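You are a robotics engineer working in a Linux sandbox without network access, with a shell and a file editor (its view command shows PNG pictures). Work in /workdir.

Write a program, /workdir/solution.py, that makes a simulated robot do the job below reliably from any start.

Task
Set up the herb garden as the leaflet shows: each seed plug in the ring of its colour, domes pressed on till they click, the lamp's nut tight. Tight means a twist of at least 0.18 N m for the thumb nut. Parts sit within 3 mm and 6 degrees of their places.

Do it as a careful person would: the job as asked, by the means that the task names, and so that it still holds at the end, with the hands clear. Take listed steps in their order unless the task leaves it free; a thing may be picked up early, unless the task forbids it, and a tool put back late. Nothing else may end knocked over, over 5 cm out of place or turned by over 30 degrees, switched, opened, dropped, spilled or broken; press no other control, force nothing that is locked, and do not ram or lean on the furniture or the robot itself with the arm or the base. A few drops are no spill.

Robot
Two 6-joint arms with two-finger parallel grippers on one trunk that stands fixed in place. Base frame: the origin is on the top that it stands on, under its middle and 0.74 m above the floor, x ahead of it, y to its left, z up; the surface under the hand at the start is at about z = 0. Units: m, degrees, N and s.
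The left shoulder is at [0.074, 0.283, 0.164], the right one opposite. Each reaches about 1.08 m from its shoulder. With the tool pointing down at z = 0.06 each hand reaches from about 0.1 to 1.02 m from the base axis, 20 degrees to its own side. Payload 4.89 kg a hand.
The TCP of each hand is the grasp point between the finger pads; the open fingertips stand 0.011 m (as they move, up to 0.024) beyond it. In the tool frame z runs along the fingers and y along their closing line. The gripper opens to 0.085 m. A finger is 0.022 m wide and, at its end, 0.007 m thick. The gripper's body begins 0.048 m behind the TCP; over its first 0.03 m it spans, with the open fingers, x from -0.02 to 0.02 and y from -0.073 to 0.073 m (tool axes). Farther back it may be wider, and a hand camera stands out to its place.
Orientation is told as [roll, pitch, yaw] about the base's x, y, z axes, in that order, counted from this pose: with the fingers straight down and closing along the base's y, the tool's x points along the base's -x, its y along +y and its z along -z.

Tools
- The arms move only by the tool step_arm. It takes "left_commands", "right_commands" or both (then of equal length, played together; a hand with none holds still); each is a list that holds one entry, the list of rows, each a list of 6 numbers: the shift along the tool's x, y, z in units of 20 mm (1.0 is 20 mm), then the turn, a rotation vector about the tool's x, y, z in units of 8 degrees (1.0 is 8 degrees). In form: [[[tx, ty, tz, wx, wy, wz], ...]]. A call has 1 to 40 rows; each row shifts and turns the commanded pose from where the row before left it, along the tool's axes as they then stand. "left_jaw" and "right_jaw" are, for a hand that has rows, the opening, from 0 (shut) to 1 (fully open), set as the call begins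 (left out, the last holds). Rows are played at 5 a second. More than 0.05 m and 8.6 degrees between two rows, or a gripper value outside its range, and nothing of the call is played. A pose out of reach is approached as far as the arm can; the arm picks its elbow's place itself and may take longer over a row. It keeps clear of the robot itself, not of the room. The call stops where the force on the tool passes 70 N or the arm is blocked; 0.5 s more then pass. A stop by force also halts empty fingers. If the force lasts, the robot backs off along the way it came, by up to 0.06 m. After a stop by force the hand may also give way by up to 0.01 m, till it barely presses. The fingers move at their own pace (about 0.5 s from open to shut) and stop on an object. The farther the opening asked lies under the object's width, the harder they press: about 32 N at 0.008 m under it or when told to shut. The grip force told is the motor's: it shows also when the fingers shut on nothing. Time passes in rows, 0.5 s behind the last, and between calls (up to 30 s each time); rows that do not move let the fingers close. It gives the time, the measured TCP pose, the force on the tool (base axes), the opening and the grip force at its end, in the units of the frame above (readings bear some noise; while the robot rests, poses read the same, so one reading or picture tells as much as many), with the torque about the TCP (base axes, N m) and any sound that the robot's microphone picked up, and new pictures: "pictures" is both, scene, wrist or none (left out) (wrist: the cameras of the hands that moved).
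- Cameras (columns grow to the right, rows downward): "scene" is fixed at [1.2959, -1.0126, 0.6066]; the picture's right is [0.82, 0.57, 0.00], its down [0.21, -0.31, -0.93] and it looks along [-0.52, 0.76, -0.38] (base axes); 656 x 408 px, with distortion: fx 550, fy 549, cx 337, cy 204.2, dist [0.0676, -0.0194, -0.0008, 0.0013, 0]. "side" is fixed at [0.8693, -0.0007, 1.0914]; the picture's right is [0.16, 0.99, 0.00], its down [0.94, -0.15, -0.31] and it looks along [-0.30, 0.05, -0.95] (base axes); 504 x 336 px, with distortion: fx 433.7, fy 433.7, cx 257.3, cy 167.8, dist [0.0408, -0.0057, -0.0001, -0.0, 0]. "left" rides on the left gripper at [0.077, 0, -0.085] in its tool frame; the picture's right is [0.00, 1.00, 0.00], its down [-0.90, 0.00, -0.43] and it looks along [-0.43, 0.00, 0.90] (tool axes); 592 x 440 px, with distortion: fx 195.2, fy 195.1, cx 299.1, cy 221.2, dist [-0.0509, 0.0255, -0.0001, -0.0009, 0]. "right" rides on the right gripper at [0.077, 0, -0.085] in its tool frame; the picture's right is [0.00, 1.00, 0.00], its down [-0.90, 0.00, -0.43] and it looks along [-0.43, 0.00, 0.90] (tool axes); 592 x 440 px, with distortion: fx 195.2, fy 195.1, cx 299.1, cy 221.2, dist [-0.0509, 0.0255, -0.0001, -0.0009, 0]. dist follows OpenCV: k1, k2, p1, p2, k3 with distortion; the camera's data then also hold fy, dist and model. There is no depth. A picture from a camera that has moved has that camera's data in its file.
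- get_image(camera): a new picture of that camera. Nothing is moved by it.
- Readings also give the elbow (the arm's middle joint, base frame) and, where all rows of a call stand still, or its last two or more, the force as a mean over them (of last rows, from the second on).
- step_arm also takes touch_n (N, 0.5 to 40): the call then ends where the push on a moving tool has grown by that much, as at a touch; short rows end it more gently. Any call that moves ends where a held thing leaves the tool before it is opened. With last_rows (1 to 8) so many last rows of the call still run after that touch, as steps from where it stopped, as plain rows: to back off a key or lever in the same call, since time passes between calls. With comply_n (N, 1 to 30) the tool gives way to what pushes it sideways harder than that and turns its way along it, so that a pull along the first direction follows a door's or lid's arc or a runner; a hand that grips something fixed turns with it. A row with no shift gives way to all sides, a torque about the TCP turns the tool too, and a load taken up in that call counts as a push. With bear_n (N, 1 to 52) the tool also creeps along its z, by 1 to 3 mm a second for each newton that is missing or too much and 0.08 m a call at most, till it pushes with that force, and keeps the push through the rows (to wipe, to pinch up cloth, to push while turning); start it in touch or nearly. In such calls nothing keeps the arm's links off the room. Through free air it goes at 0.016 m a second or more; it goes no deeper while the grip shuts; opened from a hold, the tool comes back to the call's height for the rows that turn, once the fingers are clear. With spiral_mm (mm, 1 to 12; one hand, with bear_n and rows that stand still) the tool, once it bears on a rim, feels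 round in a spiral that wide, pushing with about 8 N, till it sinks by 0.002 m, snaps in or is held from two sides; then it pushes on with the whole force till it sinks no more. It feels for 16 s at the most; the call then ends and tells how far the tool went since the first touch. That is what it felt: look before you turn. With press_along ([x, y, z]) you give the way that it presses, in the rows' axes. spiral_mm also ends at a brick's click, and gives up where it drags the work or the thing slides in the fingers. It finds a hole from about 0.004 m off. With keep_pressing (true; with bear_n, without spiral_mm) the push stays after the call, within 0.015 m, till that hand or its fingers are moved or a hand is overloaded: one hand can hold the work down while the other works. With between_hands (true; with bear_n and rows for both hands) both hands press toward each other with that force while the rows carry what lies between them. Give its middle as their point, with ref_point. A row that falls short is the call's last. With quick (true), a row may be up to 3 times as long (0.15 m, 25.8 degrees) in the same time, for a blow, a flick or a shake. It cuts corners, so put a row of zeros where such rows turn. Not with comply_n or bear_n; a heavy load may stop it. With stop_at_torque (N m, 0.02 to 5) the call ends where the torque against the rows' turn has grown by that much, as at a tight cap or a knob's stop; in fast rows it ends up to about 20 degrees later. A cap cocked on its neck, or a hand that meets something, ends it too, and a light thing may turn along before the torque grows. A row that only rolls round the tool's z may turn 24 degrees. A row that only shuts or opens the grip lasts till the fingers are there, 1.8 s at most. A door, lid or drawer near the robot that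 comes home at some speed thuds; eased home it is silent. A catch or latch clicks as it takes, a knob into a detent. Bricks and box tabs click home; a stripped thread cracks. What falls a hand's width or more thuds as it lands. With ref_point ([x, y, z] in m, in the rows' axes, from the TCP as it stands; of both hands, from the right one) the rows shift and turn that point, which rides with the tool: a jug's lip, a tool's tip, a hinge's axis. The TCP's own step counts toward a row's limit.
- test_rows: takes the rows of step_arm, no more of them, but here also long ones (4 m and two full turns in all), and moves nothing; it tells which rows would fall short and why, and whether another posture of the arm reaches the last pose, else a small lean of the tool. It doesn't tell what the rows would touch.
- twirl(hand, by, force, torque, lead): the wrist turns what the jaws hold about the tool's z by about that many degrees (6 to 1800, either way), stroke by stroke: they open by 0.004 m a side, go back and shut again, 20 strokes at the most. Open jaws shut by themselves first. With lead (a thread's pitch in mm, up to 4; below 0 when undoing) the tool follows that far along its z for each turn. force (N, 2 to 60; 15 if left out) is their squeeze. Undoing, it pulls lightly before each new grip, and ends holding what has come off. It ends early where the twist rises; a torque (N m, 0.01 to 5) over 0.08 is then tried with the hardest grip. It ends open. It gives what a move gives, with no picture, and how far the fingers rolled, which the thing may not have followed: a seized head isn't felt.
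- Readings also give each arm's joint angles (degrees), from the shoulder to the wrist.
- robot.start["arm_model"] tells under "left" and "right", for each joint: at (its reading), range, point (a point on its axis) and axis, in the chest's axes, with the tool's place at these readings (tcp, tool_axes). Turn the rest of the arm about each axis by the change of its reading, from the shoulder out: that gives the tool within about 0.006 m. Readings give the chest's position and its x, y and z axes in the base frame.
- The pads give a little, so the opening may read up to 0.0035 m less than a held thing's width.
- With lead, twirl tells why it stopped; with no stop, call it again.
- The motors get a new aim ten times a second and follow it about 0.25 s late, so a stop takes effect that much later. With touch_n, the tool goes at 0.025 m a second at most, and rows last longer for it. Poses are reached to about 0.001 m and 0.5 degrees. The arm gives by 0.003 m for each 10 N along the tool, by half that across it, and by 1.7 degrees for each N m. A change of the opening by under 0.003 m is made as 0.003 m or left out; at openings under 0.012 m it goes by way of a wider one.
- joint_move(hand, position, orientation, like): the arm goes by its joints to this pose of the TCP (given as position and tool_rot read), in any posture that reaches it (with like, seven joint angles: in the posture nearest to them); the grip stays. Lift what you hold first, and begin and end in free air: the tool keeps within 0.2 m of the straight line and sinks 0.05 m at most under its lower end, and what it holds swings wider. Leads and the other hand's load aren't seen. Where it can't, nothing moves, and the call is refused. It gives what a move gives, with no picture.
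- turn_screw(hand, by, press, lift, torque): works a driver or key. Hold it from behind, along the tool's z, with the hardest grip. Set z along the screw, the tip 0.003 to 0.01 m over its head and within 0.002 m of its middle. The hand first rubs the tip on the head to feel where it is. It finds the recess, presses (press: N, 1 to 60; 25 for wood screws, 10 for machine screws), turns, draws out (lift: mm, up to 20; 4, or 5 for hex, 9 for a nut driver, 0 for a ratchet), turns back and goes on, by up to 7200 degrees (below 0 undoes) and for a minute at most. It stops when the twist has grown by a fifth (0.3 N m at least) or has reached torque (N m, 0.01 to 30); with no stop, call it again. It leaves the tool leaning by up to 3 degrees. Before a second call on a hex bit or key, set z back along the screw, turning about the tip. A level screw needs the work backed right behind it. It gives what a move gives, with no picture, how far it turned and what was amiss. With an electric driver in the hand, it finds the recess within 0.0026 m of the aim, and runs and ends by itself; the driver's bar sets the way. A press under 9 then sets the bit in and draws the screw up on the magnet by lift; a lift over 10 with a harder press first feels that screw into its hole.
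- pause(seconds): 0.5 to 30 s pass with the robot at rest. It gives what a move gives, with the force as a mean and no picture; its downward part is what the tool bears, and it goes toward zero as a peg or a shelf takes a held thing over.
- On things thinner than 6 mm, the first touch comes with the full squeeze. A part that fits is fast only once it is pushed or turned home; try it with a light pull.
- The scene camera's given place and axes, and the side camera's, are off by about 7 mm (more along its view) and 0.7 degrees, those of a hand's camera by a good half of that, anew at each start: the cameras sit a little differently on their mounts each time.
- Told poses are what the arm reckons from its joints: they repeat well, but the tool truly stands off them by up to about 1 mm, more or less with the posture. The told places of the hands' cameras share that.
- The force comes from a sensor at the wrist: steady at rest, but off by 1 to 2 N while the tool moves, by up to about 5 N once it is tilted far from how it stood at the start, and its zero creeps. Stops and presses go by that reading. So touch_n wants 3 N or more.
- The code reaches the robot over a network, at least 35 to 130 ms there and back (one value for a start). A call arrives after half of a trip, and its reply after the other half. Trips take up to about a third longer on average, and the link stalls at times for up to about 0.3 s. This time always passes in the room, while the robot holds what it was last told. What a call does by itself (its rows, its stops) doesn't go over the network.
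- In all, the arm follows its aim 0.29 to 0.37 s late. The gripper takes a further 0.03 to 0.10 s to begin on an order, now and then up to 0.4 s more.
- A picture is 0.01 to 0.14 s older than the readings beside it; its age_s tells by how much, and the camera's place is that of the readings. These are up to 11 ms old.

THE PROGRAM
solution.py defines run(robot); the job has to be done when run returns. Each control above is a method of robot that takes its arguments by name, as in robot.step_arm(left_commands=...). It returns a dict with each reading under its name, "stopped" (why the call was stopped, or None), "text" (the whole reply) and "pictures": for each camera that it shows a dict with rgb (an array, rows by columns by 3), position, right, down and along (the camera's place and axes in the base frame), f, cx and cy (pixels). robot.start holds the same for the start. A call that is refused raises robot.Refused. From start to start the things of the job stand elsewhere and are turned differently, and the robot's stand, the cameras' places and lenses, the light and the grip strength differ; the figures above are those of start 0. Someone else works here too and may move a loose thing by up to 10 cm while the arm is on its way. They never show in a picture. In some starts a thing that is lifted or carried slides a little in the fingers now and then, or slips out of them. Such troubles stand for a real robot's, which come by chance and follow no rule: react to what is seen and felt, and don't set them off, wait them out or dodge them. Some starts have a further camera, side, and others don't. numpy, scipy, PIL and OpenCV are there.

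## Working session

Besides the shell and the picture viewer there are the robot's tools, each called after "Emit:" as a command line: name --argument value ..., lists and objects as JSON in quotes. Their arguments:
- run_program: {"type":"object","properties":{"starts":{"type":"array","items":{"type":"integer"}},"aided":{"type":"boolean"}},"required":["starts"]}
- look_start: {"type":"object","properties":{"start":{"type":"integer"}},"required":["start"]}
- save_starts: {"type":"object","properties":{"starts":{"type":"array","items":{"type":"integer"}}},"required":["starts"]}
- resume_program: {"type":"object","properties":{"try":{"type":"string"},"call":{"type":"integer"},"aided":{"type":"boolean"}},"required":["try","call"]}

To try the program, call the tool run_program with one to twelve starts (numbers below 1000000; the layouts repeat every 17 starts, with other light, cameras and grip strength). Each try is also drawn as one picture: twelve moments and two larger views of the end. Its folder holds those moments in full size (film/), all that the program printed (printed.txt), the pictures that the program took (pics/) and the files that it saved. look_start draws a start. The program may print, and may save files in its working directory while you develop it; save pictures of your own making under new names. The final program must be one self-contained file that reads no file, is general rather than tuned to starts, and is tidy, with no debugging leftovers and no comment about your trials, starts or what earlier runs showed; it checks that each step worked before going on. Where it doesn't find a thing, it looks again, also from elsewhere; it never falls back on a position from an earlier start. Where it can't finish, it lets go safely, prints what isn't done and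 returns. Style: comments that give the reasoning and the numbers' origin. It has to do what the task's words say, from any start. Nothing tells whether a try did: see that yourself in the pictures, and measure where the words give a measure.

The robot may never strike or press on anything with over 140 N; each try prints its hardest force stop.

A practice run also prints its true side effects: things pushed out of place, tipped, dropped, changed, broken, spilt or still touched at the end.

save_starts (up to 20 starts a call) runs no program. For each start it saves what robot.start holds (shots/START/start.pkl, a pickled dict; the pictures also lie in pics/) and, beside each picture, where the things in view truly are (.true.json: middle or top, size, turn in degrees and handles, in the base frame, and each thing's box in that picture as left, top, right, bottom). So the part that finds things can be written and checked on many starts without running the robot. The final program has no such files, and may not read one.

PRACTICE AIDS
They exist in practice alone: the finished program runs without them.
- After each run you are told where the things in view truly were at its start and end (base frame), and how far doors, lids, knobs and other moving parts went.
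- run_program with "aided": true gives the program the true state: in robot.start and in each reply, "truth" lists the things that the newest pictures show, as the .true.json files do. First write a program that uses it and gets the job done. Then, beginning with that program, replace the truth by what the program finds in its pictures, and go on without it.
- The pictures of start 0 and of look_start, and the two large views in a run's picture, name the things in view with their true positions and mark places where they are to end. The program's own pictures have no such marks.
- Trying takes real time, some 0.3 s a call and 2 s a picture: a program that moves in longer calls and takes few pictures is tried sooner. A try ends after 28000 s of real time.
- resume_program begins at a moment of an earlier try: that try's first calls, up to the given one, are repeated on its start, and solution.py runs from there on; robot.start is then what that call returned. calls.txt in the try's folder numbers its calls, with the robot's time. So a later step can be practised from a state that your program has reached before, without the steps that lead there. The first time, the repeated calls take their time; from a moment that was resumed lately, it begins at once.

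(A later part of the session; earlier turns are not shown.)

```bash
cd /workdir && cat src/2_vision.py
```

```text
# ------------------------------------------------------------------ vision

def ramp(values, start, end):
    return np.clip((values - start) / (end - start), 0, 1)


def colour_maps(rgb):
    """How much each pixel looks like each of the kit's colours, from 0 to 1.

    The table's wood fills much of every picture, so it serves as the white
    balance and the light meter. After that white plastic is neutral, and hue is
    told by u = log(green / red) and v = log(blue / green): wood (-0.16, -0.27),
    tank (0.25, -0.2), green (0.4, -0.75), purple (-0.3, 0.45), dome on wood (0.03, -0.13).
    """
    pixels = cv2.GaussianBlur(rgb.astype(np.float32), (0, 0), 0.7) + 4
    r, g, b = pixels[::3, ::3].reshape(-1, 3).T
    wood = (abs(np.log(g / r) + 0.17) < 0.12) & (abs(np.log(b / g) + 0.28) < 0.11) & (g > 70)
    usual = np.array([1.17, 1.0, 0.76])
    level = np.median(np.c_[r, g, b][wood], axis=0) if wood.mean() > 0.02 else 170 * usual
    r, g, b = cv2.split(pixels * (usual / level).astype(np.float32))
    u, v = np.log(g / r), np.log(b / g)
    green = ramp(u - v, 0.5, 0.85) * ramp(u, 0.0, 0.15)
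    tank = ramp(u, 0.04, 0.15) * (1 - ramp(u - v, 0.7, 1.0))
    top, low = np.maximum(np.maximum(r, g), b), np.minimum(np.minimum(r, g), b)
    plain = ramp(u - v, 0.35, 0.2) * ramp(v - u, 0.3, 0.15) * ramp(g, 0.5, 0.8)
    return {
        "green": green,
        "tank": tank,
        "purple": ramp(v - u, 0.1, 0.45),
        # Wood grows redder in the shade; orange is redder still at any brightness.
        "orange": ramp(0.44 * g - u - v, 0.98, 1.1) * ramp(u, -0.15, -0.25) * ramp(g, 0.25, 0.35),
        "white": ramp(v, -0.17, -0.06) * plain,
        "paper": ramp(v, -0.24, -0.16) * ramp(u, -0.14, -0.08) * plain,
        # Shadow on wood keeps the wood's hue; black plastic is neutral.
        "dark": ramp(top + 1.5 * (top - low), 0.95, 0.7) * (1 - tank * ramp(g, 0.15, 0.3))
        * np.maximum(ramp(v, -0.32, -0.2), ramp(g, 0.22, 0.15)),
        "metal": ramp(v, -0.26, -0.15) * ramp(u, 0.15, 0.05),
        "clear": ramp(u, -0.12, -0.02) * ramp(u, 0.25, 0.15) * ramp(g, 0.4, 0.7),
    }


def sample(image, pixels):
    pixels = pixels.astype(np.float32)
    return cv2.remap(image, pixels[..., 0], pixels[..., 1], cv2.INTER_LINEAR)


class Camera:
    """How a hand camera sits on its tool: as told at the start, and as calibrated."""

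    def __init__(self, picture, tool):
        axes = Rotation.from_matrix(np.c_[picture["right"], picture["down"], picture["along"]])
        self.told = self.mount = relative(tool, frame(picture["position"], axes.as_matrix()))


class View:
    """One picture of a hand camera, with the hand as it stood in it."""

    def __init__(self, picture, camera, tool, opening):
        self.picture, self.camera, self.f = picture, camera, picture["f"]
        self.hand = hand(tool, opening)
        self.size = np.array(picture["rgb"].shape[1::-1])
        self.lab = cv2.cvtColor(picture["rgb"].astype(np.float32) / 255, cv2.COLOR_RGB2Lab)
        self.maps = colour_maps(picture["rgb"])

    @property
    def pose(self):
        return self.hand.pose @ self.camera.mount

    @property
    def eye(self):
        return self.pose[:3, 3]

    def project(self, points):
        """Pixels of these points by OpenCV's lens model; far off for points out of sight."""
        picture, local = self.picture, (points - self.eye) @ self.pose[:3, :3]
        x, y = (local[..., i] / np.maximum(local[..., 2], 1e-4) for i in (0, 1))
        k1, k2, p1, p2, k3 = picture.get("dist", np.zeros(5))
        r2 = np.minimum(x * x + y * y, 4.5)     # the model holds only as far as the corners
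        radial = 1 + r2 * (k1 + r2 * (k2 + r2 * k3))
        tilt = 2 * (p1 * y + p2 * x).clip(-0.05, 0.05)
        return np.stack([self.f * (x * (radial + tilt) + p2 * r2) + picture["cx"],
                         picture.get("fy", self.f) * (y * (radial + tilt) + p1 * r2) + picture["cy"]],
                        axis=-1).clip(-1e4, 1e4)

    def shows(self, points, border=5):
        pixels = self.project(points)
        return ((pixels > border) & (pixels < self.size - border)).all(-1)

    def first_hit(self, points, solids, margin=0.0):
        """Along the rays through these points: the distance to the nearest solid and its colour."""
        eye = self.eye
        rays = unit(points - eye)
        nearest, colours = np.full(len(rays), np.inf), np.full(len(rays), None)
        for solid, pose in solids:
            middle = carry(pose, solid.middle) - eye
            near = np.flatnonzero(middle @ middle - (rays @ middle).clip(0) ** 2
                                  < (solid.radius + 2 * margin) ** 2)
            normals = solid.planes[:, :3] @ pose[:3, :3].T
            outside = normals @ (eye - pose[:3, 3]) + solid.planes[:, 3] - margin
            if not len(near) or outside.max() < 0:      # the camera's own housing hides nothing
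                continue
            slope = rays[near] @ normals.T
            cross = -outside / np.where(abs(slope) < 1e-9, 1e-9, slope)
            enter = np.where(slope < -1e-9, cross, 0).max(1)
            leave = np.where(slope < -1e-9, np.inf, cross).min(1)
            hit = (enter < leave) & (enter < nearest[near])
            nearest[near[hit]], colours[near[hit]] = enter[hit], solid.colour
        return nearest, colours


def silhouette(points, eye, step):
    """Points `step` radians apart round a convex body's outline, and the way out at each."""
    along = unit(points.mean(0) - eye)
    across = unit(np.cross(along, np.eye(3)[np.argmin(abs(along))]))
    depth = (points - eye) @ along
    if depth.min() < 0.005:
        return np.empty((0, 3)), np.empty((0, 3))
    flat = (points - eye) @ np.c_[across, np.cross(along, across)] / depth[:, None]
    order = cv2.convexHull(flat.astype(np.float32) * 1000, returnPoints=False).ravel()
    corners = points[np.r_[order, order[0]]]
    way = np.r_[0, np.cumsum(np.linalg.norm(np.diff(unit(corners - eye), axis=0), axis=1))]
    count = max(12, int(way[-1] / step))
    at = np.interp((np.arange(count) + 0.5) * way[-1] / count, way, np.arange(len(way)))
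    side = np.minimum(at.astype(int), len(order) - 1)
    edges = corners[side + 1] - corners[side]
    outline = corners[side] + (at - side)[:, None] * edges
    out = unit(np.cross(edges, outline - eye))
    return outline, out * np.sign(((outline - points.mean(0)) * out).sum(1))[:, None]


def contours(things, view, step):
    """For each piece that shows: it, its outline, the way out of its colour, and that colour."""
    eye = view.eye
    for thing in things:
        for piece in thing.kind.pieces:
            if not piece.drawn:
                continue
            points, colour = carry(thing.pose, piece.points), piece.colour
            if piece.facing is not None:
                facing = thing.pose[:3, :3] @ piece.facing
                if facing @ unit(eye - points.mean(0)) < 0.12:
                    continue
                if colour == "white" and facing[2] < 0.6:   # a side takes the table's tint
                    colour = None
            outline, out = silhouette(points, eye, step)
            if len(outline):
                yield (piece, thing.pose), outline, out * piece.side, colour


def clear_contours(things, view, others):
    """The parts of the outlines that nothing hides and that stand against another colour."""
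    solids = [s for thing in (*things, *others) if thing.kind is not DOME for s in thing.solids()]
    for (piece, pose), points, out, colour in contours(things, view, 2.5 / view.f):
        distance = np.linalg.norm(points - view.eye, axis=1)
        aside = out * (2 * distance / view.f)[:, None]
        rest = [(s, at) for s, at in solids if not (s is piece and at is pose)]
        inner, _ = view.first_hit(points - aside, rest)
        outer, behind = view.first_hit(points + aside, rest)
        fingers, _ = view.first_hit(points, view.hand.solids(), margin=1.5 * MM)
        # Rays two pixels aside meet the part's own faces a little nearer than the edge is.
        keep = np.minimum(inner, outer) > 0.975 * distance
        keep &= (fingers > distance) & view.shows(points)
        if colour is not None and piece.side > 0:
            keep &= behind != colour
        if keep.any():
            yield points[keep], out[keep], colour


def find_edges(view, points, out, colour, reach):
    """How many pixels farther out the edge lies at each point, and how much it is to be believed.

    1 is an edge where the colour ends, 0.5 a clear one whose colour is lost to glare or shade.
    """
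    size = (np.linalg.norm(points - view.eye, axis=1) / view.f)[:, None]
    start = view.project(points)
    across = view.project(points + size * out) - start
    along = view.project(points + size * np.cross(out, unit(points - view.eye))) - start
    steps = np.arange(-reach - 2, reach + 2.01, 1 / 3)
    lines = start[:, None] + steps[:, None] * across[:, None]
    profile = sum(sample(view.lab, lines + k * along[:, None]) for k in (-1, 0, 1)) / 3
    # Colour steps are taken over 4/3 pixel, the colour on either side 2 pixels off.
    change = np.linalg.norm(profile[:, 8:-4] - profile[:, 4:-8], axis=2)
    steps = steps[6:-6]
    fitting = np.ones_like(change)
    if colour is not None:
        like = sample(view.maps[colour], lines)
        fitting = (like[:, :-12] - 0.75 * like[:, 12:]).clip(0.01)
    peaks = np.zeros(change.shape, bool)
    peaks[:, 1:-1] = (change[:, 1:-1] >= change[:, :-2]) & (change[:, 1:-1] > change[:, 2:])
    worth = peaks * np.sqrt(change) * fitting * np.exp(-0.5 * (steps / reach) ** 2)
    best = np.arange(len(points)), worth.argmax(1)
    weight = (change - 0.6 * change[best][:, None]).clip(0) * (abs(steps - steps[best[1], None]) < 1.4)
    # Grain makes steps of up to about 3 units of Lab.
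    belief = np.where(fitting[best] > 0.15, change[best] > 3, 0.5 * (change[best] > 6)) * peaks[best]
    return (weight * steps).sum(1) / (weight.sum(1) + 1e-9), belief


def motion_rows(points, pull, pivot, axes):
    """Pixels that each edge point moves for each of the six amounts of twist()."""
    return np.c_[pull @ axes, np.cross(points - pivot, pull) @ axes]


def observe(things, view, others, reach):
    """Edge points, their pixels per metre outward, their offsets, and the belief in each."""
    rows = [(np.empty((0, 3)), np.empty((0, 3)), np.empty(0), np.empty(0))]
    for points, out, colour in clear_contours(things, view, others):
        pull = out * (view.f / np.linalg.norm(points - view.eye, axis=1))[:, None]
        rows.append((points, pull, *find_edges(view, points, out, colour, reach)))
    return [np.concatenate(column) for column in zip(*rows)]


def agreement(things, view, others):
    """The share of the outline that the picture bears out to a pixel; 0 if little of it shows.

    A piece counts by the root of its length, since it is the small ones, such as
    stud and socket, that tell which way round a thing is. Any edge at all says less than a colour's.
    """
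    borne_out = total = 0
    for points, out, colour in clear_contours(things, view, others):
        offsets, belief = find_edges(view, points, out, colour, 2)
        weight = np.sqrt(len(points)) * (1 if colour else 0.3)
        borne_out += weight * (belief * ramp(abs(offsets), 1.5, 0.9)).mean()
        total += weight
    return borne_out / max(total, 4)


def spread(shift, lift, tilt, spin):
    """How far a pose may be off: sideways and up in millimetres, tilt and spin in degrees."""
    return np.r_[MM * np.array([shift, shift, lift]), np.radians([tilt, tilt, spin])] + 1e-7


def fit(things, views, others, doubt, reaches=(6, 4, 2, 2), about=None, camera=None):
    """Move the things as one body till their outlines lie on the edges in all the views.

    `doubt` is how far off their pose may be, along and about the axes of the
    frame `about` (the base's axes at their middle if left out). With `camera`,
    its mount is solved as well. Returns the agreement in the view where it is worst.
    """
    about = frame(things[0].middle) if about is None else about
    pivot, axes = about[:3, 3], about[:3, :3]
    # Mounts are off by some 5 mm and 0.5 degrees. Blur and bevels make a thing
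    # look up to a pixel fatter or thinner, which must not be taken for nearer or farther.
    mount = spread(0, 0, 0, 0) if camera is None else spread(6, 6, 0.6, 0.6)
    doubt = np.r_[doubt, mount, np.full(len(views), 0.6)]
    total = np.zeros(len(doubt))
    for reach in reaches:
        rows, offsets = [], []
        for view, fatter in zip(views, np.eye(len(views))):
            points, pull, offset, belief = observe(things, view, others, reach)
            found = belief == 1
            rows.append(np.c_[motion_rows(points, pull, pivot, axes),
                              -motion_rows(points, pull, view.eye, view.pose[:3, :3]),
                              np.tile(fatter, (len(points), 1))][found] * doubt)
            offsets.append(offset[found])
        rows, offsets, step = np.vstack(rows), np.concatenate(offsets), np.zeros(len(doubt))
        # Neighbouring points err alike, so each counts as good to a pixel only.
        for scale in (reach, reach / 2, reach / 4, reach / 5):
            weighted = rows.T / (1 + ((offsets - rows @ step) / scale) ** 2)
            step = np.linalg.solve(weighted @ rows + np.eye(len(doubt)), weighted @ offsets - total)
        total[:12] += step[:12]
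        motion = twist((step * doubt)[:6], pivot, axes)
        pivot = carry(motion, pivot)
        for thing in things:
            thing.pose = motion @ thing.pose
        if camera is not None:
            camera.mount = camera.mount @ twist((step * doubt)[6:12], np.zeros(3))
    return min(agreement(things, view, others) for view in views)


def in_plain_sight(thing, view, others):
    """Whether the view shows enough of the thing, from steeply enough, to judge it by."""
    points = thing.points
    solids = [s for other in (view.hand, *others) if other.kind is not DOME for s in other.solids()]
    free = view.first_hit(points, solids)[0] > np.linalg.norm(points - view.eye, axis=1) - 3 * MM
    inside = view.shows(points)
    return inside.mean() > 0.8 and (inside & free).mean() > 0.55 and angle(
        view.eye - thing.middle, Z) < 52


class Plan:
    """A picture laid flat on a level plane, where a thing that slides keeps its looks."""

    CELL = 2.5 * MM
    HALF = 0.55

    def __init__(self, view, height, others):
        self.view, self.height, self.others, self.maps = view, height, others, {}
        self.corner = view.eye[:2] - self.HALF
        steps = np.arange(0, 2 * self.HALF, self.CELL)
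        x, y = np.meshgrid(self.corner[0] + steps, self.corner[1] + steps)
        self.points = np.dstack([x, y, np.full_like(x, height)])
        self.pixels = view.project(self.points)

    def map(self, colour):
        """That colour's map, less the hand and the known things that have the same colour."""
        if colour not in self.maps:
            alike = ("white", "paper", "clear") if colour in ("white", "clear") else (colour,)
            solids = self.view.hand.solids() + [s for thing in self.others for s in thing.solids()
                                                if s[0].colour in alike]
            coarse = self.points[1::3, 1::3]
            depth, _ = self.view.first_hit(coarse.reshape(-1, 3), solids, margin=4 * MM)
            free = np.isinf(depth).reshape(coarse.shape[:2]).astype(np.float32)
            self.maps[colour] = (sample(self.view.maps[colour], self.pixels)
                                 * cv2.resize(free, self.points.shape[:2]))
        return self.maps[colour]

    def cells(self, points):
        """The cells in which these points show, and how much the plane magnifies them."""
        eye = self.view.eye
        scale = (eye[2] - self.height) / np.maximum(eye[2] - points[:, 2:], 0.02)
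        return (eye[:2] + (points[:, :2] - eye[:2]) * scale - self.corner) / self.CELL, scale

    def blobs(self, kind, count):
        """Places where there is a patch of this kind's colour and about its size."""
        patch, size = self.map(kind.colour), kind.radius / self.CELL
        shrunk = cv2.resize(patch, None, fx=0.5, fy=0.5, interpolation=cv2.INTER_AREA)
        # The surround counts so much that the edge of a wide area, such as the floor, scores 0.
        standing_out = (cv2.GaussianBlur(shrunk, (0, 0), size / 10)
                        - 1.7 * cv2.GaussianBlur(shrunk, (0, 0), size / 2))
        places = self.points[::2, ::2]
        standing_out *= within_reach(places)
        for _ in range(count):
            row, column = np.unravel_index(standing_out.argmax(), standing_out.shape)
            if standing_out[row, column] < 0.06:
                return
            yield places[row, column, :2]
            cv2.circle(standing_out, (int(column), int(row)), int(size / 2) + 1, 0, -1)

    def match(self, guesses, radius):
        """Slide each guess (a list of things) by up to `radius` to where its colours stand out most.

        Returns (contrast, shift) for each.
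        """
        band = np.clip(guesses[0][0].kind.radius / 14, 3.5 * MM, 9 * MM)
        steps = np.arange(-radius, radius + 1e-6, max(0.8 * band, radius / 14))
        shifts = np.array([(x, y) for x in steps for y in steps if np.hypot(x, y) < 1.1 * radius])
        soft, results = {}, []
        for things in guesses:
            total, count = np.zeros(len(shifts)), 8
            step = 1.5 * band / np.linalg.norm(things[0].middle - self.view.eye)
            for _, points, out, colour in contours(things, self.view, step):
                if colour is None:
                    continue
                if colour not in soft:
                    soft[colour] = cv2.GaussianBlur(self.map(colour), (0, 0), 0.6 * band / self.CELL)
                for sign in (1, -1):
                    cells, scale = self.cells(points - sign * band * out)
                    total += sign * sample(soft[colour],
                                           cells + shifts[:, None] * scale / self.CELL).sum(1)
                count += len(points)
            results.append((total.max() / count, np.r_[shifts[total.argmax()], 0]))
        return results


def within_reach(places):
    """The part of the table before the robot that the hands can work on from above."""
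    return (places[..., 0] > 0.1) & (places[..., 0] < 0.85) & (abs(places[..., 1]) < 0.8)


def ways_to_lie(kind, place, floor):
    """The kind at this place in each of its rests, in steps of turn that move its ends by 2 cm."""
    step = np.clip(np.degrees(0.02 / kind.radius), 8, 30)
    for axis, tilt in kind.rests:
        spins = [0] if kind.round and tilt % 180 == 0 else np.arange(0, 360, step)
        for spin in spins:
            thing = Thing(kind, turn(Z, spin) @ turn(axis, tilt))
            thing.pose[:3, 3] = *(place - thing.middle[:2]), floor - thing.foot
            yield thing


def search(kind, view, others, floor, least=0.6):
    """Poses in which this kind fits the view when it lies at about that height, the surest first.

    One thing may turn up in several, as from afar it looks much the same either way up.
    """
    plan = Plan(view, next(ways_to_lie(kind, np.zeros(2), floor)).middle[2], others)
    found = []
    for place in plan.blobs(kind, 4 if kind.radius > 0.1 else 8):
        guesses = list(ways_to_lie(kind, place, floor))
        matches = plan.match([[thing] for thing in guesses], max(0.7 * kind.radius, 0.02))
        ranked = sorted(zip(matches, guesses), key=lambda pair: -pair[0][0])
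        tried = []
        for (contrast, shift), thing in ranked:
            if contrast < max(0.2, 0.65 * ranked[0][0][0]) or len(tried) == 5:
                break
            # The next step of turn leads to the same fit; other ways round deserve their own.
            axes = (2,) if kind.round else (0, 2)
            if any(all(angle(thing.pose[:3, i], pose[:3, i]) < 50 for i in axes) for pose in tried):
                continue
            tried.append(thing.pose)
            thing.pose = shifted(thing.pose, shift)
            sure = fit([thing], [view], others, spread(20, 4, 1, 15), reaches=(8, 6, 4, 2, 2))
            if sure >= least and within_reach(thing.middle) and view.shows(thing.points).mean() > 0.6:
                found.append((sure + 0.3 * contrast, thing))
    return [thing for _, thing in sorted(found, key=lambda pair: -pair[0])]
```

```bash
cd /workdir && cat src/3_arm.py src/4_plan.py
```

```text
# -------------------------------------------------------------------- arms

class Mishap(Exception):
    """Something did not go as it should; the step may be tried again."""


DOWN = frame(axes=np.diag([-1.0, 1.0, -1.0]))   # the tool at orientation [0, 0, 0]
JOINTS = [0, 1, 3, 4, 5, 6]                     # the third of the seven told angles is no joint
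CAMERA_OFFSET = 0.077                           # along the tool's x


def pointing_down(place, yaw=0.0):
    return frame(place) @ turn(Z, yaw) @ DOWN


def line(start, goal, roll=0.0, pace=0.028):
    """Poses for rows along a straight line, eased at both ends.

    `roll` is the part of the turn that the last joint makes, which decides the
    way round. Easing peaks at 1.5 times the mean, and a row may hold 0.05 m and 8.6 degrees.
    """
    rest = turn_of(relative(start, goal @ turn(Z, -roll)))
    shift = goal[:3, 3] - start[:3, 3]
    count = int(max(np.linalg.norm(shift) / pace, np.linalg.norm(rest + roll * Z) / 5.4)) + 2
    evenly = np.arange(1, count + 1) / count
    return [shifted(start @ turn(rest, share) @ turn(Z, share * roll), share * shift)
            for share in evenly ** 2 * (3 - 2 * evenly)]


class Arm:
    """One arm: its readings, its kinematics, what it holds, and its plain moves."""

    def __init__(self, robot, side):
        start, model = robot.start, robot.start["arm_model"][side]
        chest = frame(start["chest position"], np.transpose(start["chest axes"]))
        self.robot, self.side = robot, side
        self.zero, self.limits = np.array(model["at"])[JOINTS], np.array(model["range"])[JOINTS]
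        self.pivots = carry(chest, np.array(model["point"])[JOINTS])
        self.axes = np.array(model["axis"])[JOINTS] @ chest[:3, :3].T
        self.home = chest @ frame(model["tcp"], np.transpose(model["tool_axes"]))
        self.roll_sign = np.sign(self.axes[5] @ self.home[:3, 2])
        self.outward = np.sign(self.pivots[0, 1]) * Y
        self.load = None        # the thing in the fingers
        self.grasp = None       # its pose in the tool's frame
        self.asked = 0.085      # the opening that the jaws were last told
        self.clicked = False
        self.read(start)
        self.parking = self.tool
        self.camera = Camera(start["pictures"][side], self.tool)

    def read(self, reply):
        roll_pitch_yaw = Rotation.from_euler("xyz", reply[f"{self.side}_tool_rot"], degrees=True)
        self.tool = frame(reply[f"{self.side}_position"], roll_pitch_yaw.as_matrix()) @ DOWN
        self.opening = reply[f"{self.side}_width"]
        self.moment = np.array(reply[f"{self.side}_moment"])
        self.stopped = reply.get("stopped")
        self.clicked |= any(line.startswith("heard") and ("snap" in line or "click" in line)
                            for line in reply.get("text", "").splitlines())
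        if self.load:
            self.load.pose = self.tool @ self.grasp

    def forward(self, joints):
        """The tool's pose at these joint angles, and each joint's pivot and axis."""
        motion, pivots, axes = np.eye(4), [], []
        for pivot, axis, change in zip(self.pivots, self.axes, np.radians(joints - self.zero)):
            pivots.append(carry(motion, pivot))
            axes.append(motion[:3, :3] @ axis)
            motion = motion @ twist(np.r_[0, 0, 0, axis * change], pivot)
        return motion @ self.home, np.array(pivots), np.array(axes)

    def solve(self, tool):
        """The joint angles for this pose in the arm's usual posture, or None if it has none."""
        joints, change = self.zero.copy(), relative(self.home, tool)
        joints[5] += self.roll_sign * np.degrees(np.arctan2(change[1, 0] - change[0, 1],
                                                            change[0, 0] + change[1, 1]))
        for _ in range(20):
            reached, pivots, axes = self.forward(joints)
            error = np.r_[tool[:3, 3] - reached[:3, 3],
                          np.radians(turn_of(tool @ np.linalg.inv(reached)))]
            if abs(error).max() < 1e-4:
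                joints[5] = (joints[5] + 180) % 360 - 180
                inside = (joints > self.limits[:, 0] + 3) & (joints < self.limits[:, 1] - 3)
                return joints if inside.all() else None
            rates = np.c_[np.cross(axes, reached[:3, 3] - pivots), axes].T
            step = np.linalg.solve(rates.T @ rates + 1e-4 * np.eye(6), rates.T @ error)
            joints += np.degrees(step / max(1, abs(step).max() / 0.5))
        return None

    def skeleton(self, joints):
        """The arm as a chain of balls, from the shoulder to the gripper's body: centres and radii.

        The upper arm stands beside the base, on its inner side, and the housing
        of the shoulder farther still: it swings forward when the arm swings out.
        """
        tool, pivots, axes = self.forward(joints)
        elbow = pivots[2] + axes[1] * ((pivots[1] - pivots[2]) @ axes[1])
        housing = pivots[1] + 0.05 * unit(pivots[1] - pivots[0])
        corners = [housing, pivots[1], elbow, *pivots[2:], carry(tool, -0.15 * Z)]
        links = [np.linspace(a, b, 2 + int(np.linalg.norm(b - a) / 0.02))
                 for a, b in itertools.pairwise(corners)]
        centres = np.vstack(links)
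        return centres, np.where(np.arange(len(centres)) < len(links[0]), 0.07, 0.052)

    def play(self, poses, opening=None, **options):
        """One call of step_arm through these poses. Raises if the load is gone afterwards."""
        steps = [relative(a, b) for a, b in itertools.pairwise([self.tool, *poses])]
        rows = [np.r_[step[:3, 3] / 0.02, turn_of(step) / 8].tolist() for step in steps]
        options[f"{self.side}_commands"] = [rows]
        if opening is not None:
            self.asked = float(np.clip(opening, 0, 0.085))
            options[f"{self.side}_jaw"] = self.asked / 0.085
        self.read(self.robot.step_arm(**options))
        if self.load and self.empty:
            raise Mishap(f"the {self.load.kind.name} is not in the fingers")

    @property
    def empty(self):
        return self.opening < self.asked + 2 * MM

    def wait(self, rows=2, **options):
        self.play([self.tool] * rows, **options)

    def follow(self, poses, opening=None):
        """Go through these poses in free air."""
        for first in range(0, len(poses), 40):
            self.play(poses[first:first + 40], opening)
            if self.stopped and "left the tool" in self.stopped:
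                # Only a jolt, since play() found the load still there: go on from here.
                rest = poses[first:]
                distances = [np.linalg.norm(relative(self.tool, pose) - np.eye(4)) for pose in rest]
                nearest = int(np.argmin(distances))
                return self.follow(line(self.tool, rest[nearest]) + rest[nearest + 1:], opening)
            if self.stopped:
                raise Mishap(f"the {self.side} arm was stopped: {self.stopped}")

    def settle(self, goal):
        """Go a short way to this pose, again if need be, till the arm is within 0.2 mm of it."""
        for _ in range(3):
            off = relative(self.tool, goal)
            if np.linalg.norm(off[:3, 3]) < 0.2 * MM and np.linalg.norm(turn_of(off)) < 0.1:
                return
            self.follow(line(self.tool, goal, pace=0.012) + [goal])

    def rise(self, height):
        self.follow(line(self.tool, shifted(self.tool, height * Z), pace=0.02))

    def lower(self, depth):
        """Go straight down till something is touched; rows of 2.5 mm end it gently."""
        count = min(40, int(depth / 0.0025) + 1)
        self.play([shifted(self.tool, -Z * depth * (row + 1) / count) for row in range(count)],
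                  touch_n=4)

    def press(self, force):
        self.wait(3, bear_n=force, press_along=(-Z @ self.tool[:3, :3]).tolist())

    def let_go(self, opening):
        self.load = None
        self.wait(3, opening=opening)

    def look(self):
        picture = self.robot.get_image(camera=self.side)["pictures"][self.side]
        return View(picture, self.camera, self.tool, self.opening)


# ---------------------------------------------------------------- planning

TRAY = 5 * MM       # the floor of the trays, over the table
SPARE = 13 * MM     # the jaws open this much wider than a part


@dataclass
class Grasp:
    arm: Arm
    hold: np.ndarray    # the tool's pose in the part's frame
    width: float


def holds(part):
    """The ways to take this part as it lies: the tool's pose in its frame, and the width."""
    kind = part.kind
    for lean, (way, width) in itertools.product(kind.leans, kind.closings):
        axes = np.c_[np.cross(way, -Z), way, -Z] @ turn(Y, lean)[:3, :3]
        # A leaning fingertip, 22 mm wide, reaches lowest with its corner.
        slant = np.radians(abs(lean))
        beyond = MM * (kind.reach - 11 * np.sin(slant)) / np.cos(slant) - fingertip(width * MM)
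        tool = part.pose @ frame(MM * np.array(kind.grip) + beyond * axes[:, 2], axes)
        short = min(part.foot, TRAY) + 1.5 * MM - hand(tool, width * MM).foot
        if angle(tool[:3, 2], -Z) < 66 and abs(tool[2, 1]) < 0.12 and short < 10 * MM:
            yield relative(part.pose, shifted(tool, max(short, 0) * Z)), width * MM


class Room:
    """What stands in one arm's way: these things, and the other arm where it parks."""

    def __init__(self, arm, other, things):
        self.arm, self.costs = arm, {}
        self.things = [*things, hand(other.parking, 0.085)]
        points = np.vstack([thing.points for thing in self.things])
        centres, radii = other.skeleton(other.solve(other.parking))
        self.centres, self.radii = np.vstack([points, centres]), np.r_[np.zeros(len(points)), radii]

    def for_links(self, joints):
        """How much room the arm's links have."""
        centres, radii = self.arm.skeleton(joints)
        return (cdist(centres, self.centres) - radii[:, None] - self.radii).min()

    def cost(self, tool, opening):
        """How little this pose of the hand is to be liked; infinite if it can't be had.

        One unit is 30 degrees of lean, or a thing 7 mm from the hand.
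        """
        key = (*(tool.ravel() * 2000).round(), opening)
        if key not in self.costs:
            self.costs[key] = np.inf
            joints = self.arm.solve(tool)
            if joints is not None and (links := self.for_links(joints)) > 5 * MM:
                gaps = np.array([gap(hand(tool, opening), thing, 0.015) for thing in self.things])
                if (gaps > 1.5 * MM).all():
                    self.costs[key] = (angle(tool[:3, 2], -Z) / 30 + abs(joints[5]) / 400
                                       + 2 * ramp(gaps, 0.015, 0).sum() + 3 * ramp(links, 0.03, 0))
        return self.costs[key]

    def best_seat(self, kind, hold, seat, opening, coming_from):
        """Of the turns about z in which the part fits its seat, the best: (cost, turn)."""
        wrist, options = self.arm.solve(coming_from)[5], [(np.inf, 0)]
        for spin in kind.spins:
            tool = shifted(seat, kind.play * MM * Z) @ turn(Z, spin) @ hold
            cost = self.cost(tool, opening)
            if np.isfinite(cost):
                # From the tank's back the camera sees socket and stud; from the front it doesn't.
                blind = 0 if kind.round else 1 - tool[:3, 0] @ seat[:3, 1]
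                options.append((cost + blind + abs(self.arm.solve(tool)[5] - wrist) / 400, spin))
        return min(options)

    def best_grasp(self, part, seat):
        """The best way for this arm to take the part so that it can also set it: (cost, grasp)."""
        options = [(self.cost(part.pose @ hold, width + SPARE), hold, width)
                   for hold, width in holds(part)]
        least, best = np.inf, None
        for cost, hold, width in sorted(options, key=lambda option: option[0]):
            if cost >= least:
                break
            cost += self.best_seat(part.kind, hold, seat, width + SPARE, part.pose @ hold)[0]
            if cost < least:
                least, best = cost, Grasp(self.arm, hold, width)
        # Other things being equal, the part goes to the arm on its side.
        return least + 4 * abs(part.middle[1] - self.arm.pivots[0, 1]), best

    def is_free(self, tool, opening, links=0.012):
        """Whether the arm can pass through this pose with room to spare.

        Hand and load stay above 9 cm, which clears any part that stands where none is known.
        """
        arm, joints = self.arm, self.arm.solve(tool)
        movers = [hand(tool, opening)] + ([Thing(arm.load.kind, tool @ arm.grasp)] if arm.load else [])
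        return (joints is not None and min(mover.foot for mover in movers) > 0.09
                and self.for_links(joints) > links
                and all(gap(a, b) > 0.016 for a in movers for b in self.things))

    def near(self, tool, opening):
        """The free pose nearest to this one: higher, or where the arm need not swing out so far."""
        ways = itertools.product(np.arange(0, 0.35, 0.015), np.arange(0, 0.26, 0.025))
        for up, inward in sorted(ways, key=lambda way: way[0] + 1.5 * way[1]):
            pose = shifted(tool, up * Z - inward * self.arm.outward)
            if self.is_free(pose, opening):
                return pose
        raise Mishap(f"the {self.arm.side} arm can't get there")

    def route(self, goal, opening):
        """Rows to the goal: up, across at the lowest height that is free, and down."""
        arm = self.arm
        # Where an end of the way is tight for the links, the way need not be wider.
        links = min(0.012, *(self.for_links(joints) - 0.002 for pose in (arm.tool, goal)
                             if (joints := arm.solve(pose)) is not None), 1)
        for height in max(arm.tool[2, 3], goal[2, 3]) + np.arange(0, 0.4, 0.015):
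            start, end = (shifted(pose, (height - pose[2, 3]) * Z) for pose in (arm.tool, goal))
            first, last = arm.solve(start), arm.solve(end)
            if first is None or last is None:
                continue
            across = line(start, end, arm.roll_sign * (last[5] - first[5]))
            if all(self.is_free(pose, opening, links) for pose in (end, start, *across)):
                up = line(arm.tool, start) if height > arm.tool[2, 3] else []
                return up + across + (line(end, goal) if height > goal[2, 3] else []) + [goal]
        raise Mishap(f"the {arm.side} arm finds no free way")
```

```bash
cd /workdir && cat src/5_task.py; cat dev/tail.py
```

```text
# -------------------------------------------------------------------- task

# Places for the TCP from which the table before the robot is searched, the likeliest first.
SPOTS = [(0.60, -0.22), (0.55, -0.34), (0.62, -0.44), (0.62, 0.20), (0.56, 0.28), (0.64, 0.36)]
MORE_SPOTS = [(x, y) for x in (0.42, 0.55, 0.68) for y in np.arange(-0.6, 0.61, 0.15)]

# Where a part lands on a rim, it is tried again this far aside (mm): the fits leave 0.8 mm.
ASIDE = [(0, 0), (0, 0), (0.9, 0), (-0.9, 0), (0, 0.9), (0, -0.9),
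         (1.4, 1.4), (-1.4, 1.4), (-1.4, -1.4), (1.4, -1.4)]

NEEDED_TWIST = 0.18     # N m, from the task


def camera_over(tool):
    """The tool set back so that the camera looks down on the place where the fingers were."""
    if tool[2, 0] < -0.2:       # leaning with the camera lowermost, it can't look straight down
        return tool
    return shifted(tool, -CAMERA_OFFSET * tool[:3, 0] * (1, 1, 0))


class Gardener:
    """Knows where everything is, and does the leaflet's steps."""

    def __init__(self, robot):
        self.robot = robot
        self.right, self.left = Arm(robot, "right"), Arm(robot, "left")
        self.fixed = []     # the leaflet, which is only to be kept clear of
        self.loose = []     # the parts that lie about or are in a hand
        self.built = {}     # the tank and what is on it, by the names in STEPS
        self.last_seen = None

    def others(self, *these):
        return [thing for thing in (*self.fixed, *self.loose, *self.built.values())
                if thing not in these]

    def partner(self, arm):
        return self.left if arm is self.right else self.right

    def room(self, arm, *without):
        return Room(arm, self.partner(arm), self.others(arm.load, *without))

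    # ---- getting about

    def park(self, arm):
        if np.linalg.norm(arm.tool - arm.parking) > 0.05:
            arm.follow(self.room(arm).route(arm.parking, arm.opening))

    def choose_parking(self):
        """Drawn back, over the garden's height and as far to its own side as the leaflet allows."""
        for arm in (self.right, self.left):
            arm.parking = self.room(arm).near(pointing_down((0.35, 0, 0.38) + 0.45 * arm.outward), 0.085)

    def travel(self, arm, goal, opening=None):
        self.park(self.partner(arm))
        arm.follow(self.room(arm).route(goal, opening or arm.opening), opening)

    def look_from(self, arm, tool, opening=None):
        """A picture from this pose, or from as little over it as is free."""
        self.travel(arm, self.room(arm).near(tool, opening or arm.opening), opening)
        return arm.look()

    # ---- finding things

    def find_leaflet(self):
        """It stands between robot and parts, where the upper arm could lean on it."""
        # High and near, the upper arm stands steep. The picture's long side runs toward the robot.
        for arm, y, yaw in ((self.right, -0.18, 90), (self.left, 0.15, -90), (self.right, -0.05, 90)):
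            view = self.look_from(arm, pointing_down((0.4, y, 0.42), yaw))
            for leaflet in search(LEAFLET, view, [], 0, least=0.65)[:1]:
                self.fixed = [leaflet]
                return view
        return None

    def calibrate(self, arm):
        """Find how the camera sits, from four views of the tank, which stands level on the table.

        Half a turn of the wrist tells the camera's place, near and far views
        its tilt, and the shifts along the tank its turn.
        """
        tank, views = self.built["tank"], []
        arm.camera.mount = arm.camera.told
        for yaw, along, height in ((80, 0.05, 0.27), (70, -0.04, 0.13),
                                   (-100, 0.04, 0.13), (-90, -0.05, 0.27)):
            views.append(self.look_from(arm, pointing_down(carry(tank.pose, (along, 0, height)), yaw)))
            if fit([tank], views, self.others(tank), spread(15, 0, 0, 3), (12, 7, 4, 2, 2),
                   camera=arm.camera) < 0.5:
                raise Mishap("the tank is not where it was seen")

    def find_tank(self):
        for spot in sorted(MORE_SPOTS, key=lambda spot: np.hypot(spot[0] - 0.56, spot[1])):
            try:
                self.built.clear()
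                arm = self.right if spot[1] < 0.2 else self.left
                view = self.look_from(arm, pointing_down((*spot, 0.3), 80))
                for tank in search(TANK, view, self.others(), 0)[:1]:
                    self.built["tank"] = Thing(TANK, upright(tank.pose, 0))
                    self.calibrate(self.right)
                    self.calibrate(self.left)
                    return
            except Mishap as trouble:
                print(f"Looking again: {trouble}.")
        raise Mishap("the tank was not found")

    def missing(self):
        return [kind for kind, count in KIT.items()
                if sum(thing.kind is kind for thing in self.others()) < count]

    def forget_moved(self, view):
        """Strike off the loose parts that this view should show and doesn't; return them."""
        gone = [thing for thing in self.loose if in_plain_sight(thing, view, self.others(thing))
                and fit([replace(thing)], [view], self.others(thing), spread(3, 2, 1, 3)) < 0.4]
        self.loose = [thing for thing in self.loose if thing not in gone]
        return gone

    def take_stock(self, views):
        """Add the missing parts that the last view shows and an earlier one bears out."""
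        self.forget_moved(views[-1])
        for kind in self.missing() if len(views) > 1 else ():
            others, borne_out = self.others(), []
            for thing in search(kind, views[-1], others, TRAY):
                showing = [view for view in views if in_plain_sight(thing, view, others)][-3:]
                if len(showing) > 1:
                    sure = fit([thing], showing, others, spread(5, 4, 1, 3))
                    # Parts mostly lie as they were laid out, which decides where looks don't.
                    usual = abs(thing.tilt - kind.rests[0][1]) < 20
                    borne_out.append((sure + 0.12 * usual, thing))
            for sure, thing in sorted(borne_out, key=lambda pair: -pair[0]):
                if (sure > 0.65 and kind in self.missing()
                        and all(gap(thing, other) > -4 * MM for other in self.others())):
                    self.loose.append(thing)

    def survey(self, spots, done):
        """Look down from one spot after another till done() holds."""
        views = []
        for spot in spots:
            if done():
                return
            arm = self.left if spot[1] > 0 else self.right
            try:
                views.append(self.look_from(arm, pointing_down((*spot, 0.22)), 0.085))
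                self.take_stock(views)
            except Mishap as trouble:
                print(f"Looking from elsewhere: {trouble}.")

    def look_around(self, place):
        """Search for what is missing round this place: things are moved by 10 cm at most."""
        spots = [place[:2] + (0.05 + x, y) for x, y in ((0, -0.04), (0, 0.04), (-0.08, 0.1),
                                                        (-0.08, -0.1), (0.08, -0.1), (0.08, 0.1))]
        self.survey(spots, lambda: not self.missing())

    def find(self, kind):
        """The loose parts of this kind; the whole table is searched if none is known."""
        def known():
            return [thing for thing in self.loose if thing.kind is kind]

        near = self.right.tool[:2, 3] if self.last_seen is None else self.last_seen[:2]
        self.survey(sorted(MORE_SPOTS, key=lambda spot: np.linalg.norm(spot - near)), known)
        if not known():
            raise Mishap(f"no {kind.name} was found")
        return known()

    def follow_garden(self, views):
        """Fit the tank, with all that is on it, to these views; False if it isn't there."""
        garden = list(self.built.values())
        trial = [replace(thing) for thing in garden]
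        if fit(trial, views, self.others(*garden), spread(3, 0, 0, 1)) < 0.4:
            return False
        for thing, fitted in zip(garden, trial):
            thing.pose = fitted.pose
        return True

    def find_garden(self, arm):
        """The tank has been moved: find it again from above, within 12 cm and 30 degrees."""
        garden = list(self.built.values())
        middle = garden[0].middle
        for yaw in (0, 80, -80):
            view = self.look_from(arm, camera_over(pointing_down((*middle[:2], 0.3), yaw)))
            turns = [twist(np.r_[0, 0, 0, np.radians(spin) * Z], middle) for spin in range(-30, 31, 6)]
            guesses = [[Thing(thing.kind, motion @ thing.pose) for thing in garden] for motion in turns]
            matches = Plan(view, garden[0].top, []).match(guesses, 0.12)
            (_, shift), guess = max(zip(matches, guesses), key=lambda pair: pair[0][0])
            for thing in guess:
                thing.pose = shifted(thing.pose, shift)
            if fit(guess, [view], self.others(*garden), spread(15, 0, 0, 6), (10, 6, 4, 2, 2)) > 0.5:
                for thing, fitted in zip(garden, guess):
                    thing.pose = fitted.pose
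                return
        raise Mishap("the tank is not to be seen")

    # ---- handling parts

    def seat(self, support, offset, views=()):
        """The pose of a part in its seat; with views, the support is measured in them first."""
        measured = replace(support)
        if views:
            fit([measured], views, self.others(support), spread(2, 0, support.kind.wobble, 1), (3, 2, 2))
        place = carry(measured.pose, MM * np.array(offset))
        return frame(place) @ turn(Z, heading(self.built["tank"].pose))

    def measure(self, part, views):
        """Fit a loose part to close views. Standing on table or tray, its height is known."""
        sure = fit([part], views, self.others(part), spread(3, 3, 1.5, 2))
        floor = TRAY if part.foot > TRAY / 2 else 0
        if part.tilt < 5 and len(views) > 1 and abs(part.foot - floor) < 3 * MM:
            part.pose = upright(part.pose, floor)
            sure = fit([part], views, self.others(part), spread(3, 0, 0, 2), (4, 2, 2))
        return sure

    def pick(self, kind, seat):
        """Take up a part of this kind in a way in which it can be set into the seat."""
        options = [(*self.room(arm, part).best_grasp(part, seat), part)
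                   for part in self.find(kind) for arm in (self.right, self.left)]
        cost, grasp, part = min(options, key=lambda option: option[0])
        if np.isinf(cost):
            raise Mishap(f"the {kind.name} can't be taken as it lies")
        arm, opening, views = grasp.arm, grasp.width + SPARE, []
        self.last_seen = part.middle

        def over(clearance):
            tool = part.pose @ grasp.hold
            return shifted(tool, (part.top + clearance - hand(tool, opening).foot) * Z)

        # One picture from over the part and one from the last moment, since it may get moved.
        for close in (False, True):
            if close:
                self.travel(arm, over(8 * MM))
                views.append(arm.look())
            else:
                views.append(self.look_from(arm, camera_over(over(0.06)), opening))
            for moved in self.forget_moved(views[-1]):
                self.look_around(moved.middle)
                raise Mishap(f"the {moved.kind.name} was not where it had been seen")
            if self.measure(part, views) < 0.3:
                self.loose.remove(part)
                self.look_around(part.middle)
                raise Mishap(f"the {kind.name} does not look as it should")

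        arm.settle(over(8 * MM))
        height = (part.pose @ grasp.hold)[2, 3]
        arm.lower(arm.tool[2, 3] - height)
        if arm.tool[2, 3] > height + 3 * MM:
            raise Mishap(f"the fingers met something on the way to the {kind.name}")
        arm.wait(4, opening=grasp.width - kind.squeeze * MM)
        if arm.empty or abs(arm.opening - grasp.width) > 4 * MM:
            raise Mishap(f"the fingers did not close on the {kind.name}")
        # The pads have drawn the part to their middle and turned it flat to them.
        held = relative(arm.tool, part.pose)
        grip = carry(held, MM * np.array(kind.grip))
        way = held[:3, :3] @ grasp.hold[:3, 1]
        arm.load, arm.grasp = part, twist(np.r_[-grip[1] * Y, np.cross(way, Y)], grip) @ held
        return arm

    def measure_load(self, arm, view):
        """See how the part sits in the fingers: it may have slid down or swung between the pads."""
        part = arm.load
        about = arm.tool @ frame(carry(arm.grasp, MM * np.array(part.kind.grip)))
        trials = []
        for shift, swing, reaches in ((0.5, 0.5, (3, 2, 2)), (3, 8, (14, 9, 5, 3, 2))):
            trial = replace(part)
            doubt = np.r_[MM * np.array([shift, 0.2, 2 * shift]), np.radians([0.4, swing, 0.4])]
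            trials.append((fit([trial], [view], self.others(part), doubt, reaches, about), trial))
        (steady, kept), (sure, slid) = trials
        part.pose = slid.pose if sure > steady + 0.15 else kept.pose
        arm.grasp = relative(arm.tool, part.pose)

    def place(self, arm, support, offset):
        """Set the held part into its seat, and end with it there, still in the fingers."""
        part, kind = arm.load, arm.load.kind
        seat = self.seat(support, offset)
        cost, spin = self.room(arm).best_seat(kind, np.linalg.inv(arm.grasp), seat,
                                              arm.opening + SPARE, arm.tool)
        if np.isinf(cost):
            raise Mishap(f"the {kind.name} can't be set as it is held")

        def over(height, aside=(0, 0)):
            place = frame(MM * np.array([*aside, height]))
            return seat @ place @ turn(Z, spin) @ np.linalg.inv(arm.grasp)

        first = self.look_from(arm, camera_over(over(kind.entry + 25)))
        self.measure_load(arm, first)
        if not self.follow_garden([first]):
            self.find_garden(arm)
            seat = self.seat(support, offset)
            first = self.look_from(arm, camera_over(over(kind.entry + 25)))
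        seat = self.seat(support, offset, [first])
        self.travel(arm, over(kind.entry + 6))
        for aside in ASIDE:
            view = arm.look()
            self.measure_load(arm, view)
            if not self.follow_garden([view]):
                raise Mishap("the tank is not where it was")
            seat = self.seat(support, offset, [first, view])
            arm.settle(over(kind.entry + 6, aside))
            arm.lower(MM * (kind.entry + 9))
            if part.pose[2, 3] > seat[2, 3] + kind.play * MM:
                arm.press(6)    # under the 7 N that move the tank; enough to slip off a bevel
            if part.pose[2, 3] < seat[2, 3] + kind.play * MM:
                return seat @ turn(Z, spin)
            arm.rise(seat[2, 3] + MM * (kind.entry + 6) - part.pose[2, 3])
        raise Mishap(f"the {kind.name} does not go in")

    def click(self, arm):
        """Press harder and harder till the dome clicks, which takes 5 to 45 N."""
        for force in (12, 22, 32, 42, 52):
            if not arm.clicked:
                arm.press(force)
        return arm.clicked

    def press_dome(self, arm, dome):
        if self.click(arm):
            return
        # It has slid in the fingers: press on its top with the fingertips shut instead.
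        arm.let_go(arm.opening + SPARE)
        arm.rise(0.04)
        arm.wait(4, opening=0)
        arm.lower(0.04)
        if not self.click(arm):
            raise Mishap("the dome did not click")

    def tighten(self, arm):
        """Run the nut down its six turns of 1 mm, to a twist well over the one asked for."""
        arm.press(4)
        arm.load = None
        for _ in range(5):
            arm.read(self.robot.twirl(hand=arm.side, by=1800, force=15, lead=1.0,
                                      torque=1.4 * NEEDED_TWIST))
            if arm.stopped:
                break
        if "twist" not in (arm.stopped or ""):
            raise Mishap("the nut did not come tight")

    def sits(self, arm, part):
        """Whether the pictures show this part in its seat; if so, it gets the measured pose."""
        tool = frame((*part.middle[:2], part.top + 0.05)) @ pointing_down((0, 0, 0), heading(
            arm.tool @ DOWN))
        for pose in (tool, camera_over(tool)):
            view, seen = self.look_from(arm, pose), replace(part)
            sure = fit([seen], [view], self.others(part), spread(1.5, 1, part.kind.wobble, 1))
            if sure > 0.4 and np.linalg.norm(seen.pose[:3, 3] - part.pose[:3, 3]) < 3 * MM:
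                part.pose = seen.pose
                return True
        return False

    def free_hands(self):
        """After a mishap: set down what is held where it came from, open, and look for what fell."""
        for arm in (self.right, self.left):
            part = arm.load
            if part and not arm.empty:
                self.travel(arm, self.room(arm).near(self.taken_from @ np.linalg.inv(arm.grasp),
                                                      arm.opening))
                arm.follow(line(arm.tool, shifted(self.taken_from, 0.015 * Z) @ np.linalg.inv(arm.grasp)))
                arm.lower(0.025)
                arm.let_go(arm.opening + SPARE)
            elif part:
                arm.let_go(0.085)
                self.loose.remove(part)
                self.last_seen = part.middle
                self.look_around(part.middle)

    def mount(self, name, kind, support, offset):
        arm = self.pick(kind, self.seat(support, offset))
        part, arm.clicked = arm.load, False
        self.taken_from = part.pose
        seat = self.place(arm, support, offset)
        if kind is DOME:
            self.press_dome(arm, part)
        if kind is NUT:
            self.tighten(arm)
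        else:
            arm.let_go(arm.opening + SPARE)
        part.pose = seat
        if not self.sits(arm, part):
            self.loose.remove(part)
            raise Mishap(f"the {name} is not to be seen in its seat")
        self.loose.remove(part)
        self.built[name] = part

    def build(self):
        view = self.find_leaflet()
        self.choose_parking()
        self.find_tank()
        if view:    # taken before the camera was calibrated
            fit(self.fixed, [view], [], spread(10, 1, 0, 2))
        self.survey(SPOTS, lambda: not self.missing())
        for name, kind, support, offset in STEPS:
            for _ in range(6):
                try:
                    self.mount(name, kind, self.built[support], offset)
                    print(f"Done: {name}.")
                    break
                except Mishap as trouble:
                    print(f"The {name} has to be tried again: {trouble}.")
                    self.free_hands()
            else:
                raise Mishap(f"the {name} could not be fitted")


def run(robot):
    gardener = Gardener(robot)
    try:
        gardener.build()
    except (Mishap, robot.Refused) as trouble:
        left = [name for name, *_ in STEPS if name not in gardener.built]
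        print(f"Stopped: {trouble}. Not done: {', '.join(left)}.")
    for arm in (gardener.right, gardener.left):
        gardener.park(arm)


# ---- development only: record the replies
import pickle as _pickle, traceback as _traceback, time as _time
_run = run


class _Recorder:
    def __init__(self, robot):
        self._robot, self.start, self.Refused, self.log = robot, robot.start, robot.Refused, []

    def __getattr__(self, name):
        def call(**arguments):
            cpu = _time.process_time()
            try:
                reply = getattr(self._robot, name)(**arguments)
            except self.Refused as refusal:
                self.log.append((name, arguments, {"refused": str(refusal)}, cpu))
                raise
            kept = dict(reply)
            kept["pictures"] = {c: {k: v for k, v in p.items() if k != "rgb"}
                                for c, p in (reply.get("pictures") or {}).items()}
            self.log.append((name, arguments, kept, cpu))
            extra = [l for l in reply["text"].split("\n") if l.startswith("heard") or "leant" in l]
            if extra:
                print("   #", len(self.log), extra)
            return reply
        return call


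def run(robot):
    recorder = _Recorder(robot)
    began = _time.time()
    try:
        _run(recorder)
    except Exception:
        print(_traceback.format_exc())
    finally:
        print("calls", len(recorder.log), "cpu %.0f wall %.0f" % (_time.process_time(), _time.time() - began))
        _pickle.dump((dict(robot.start), recorder.log), open("record.pkl", "wb"))
```

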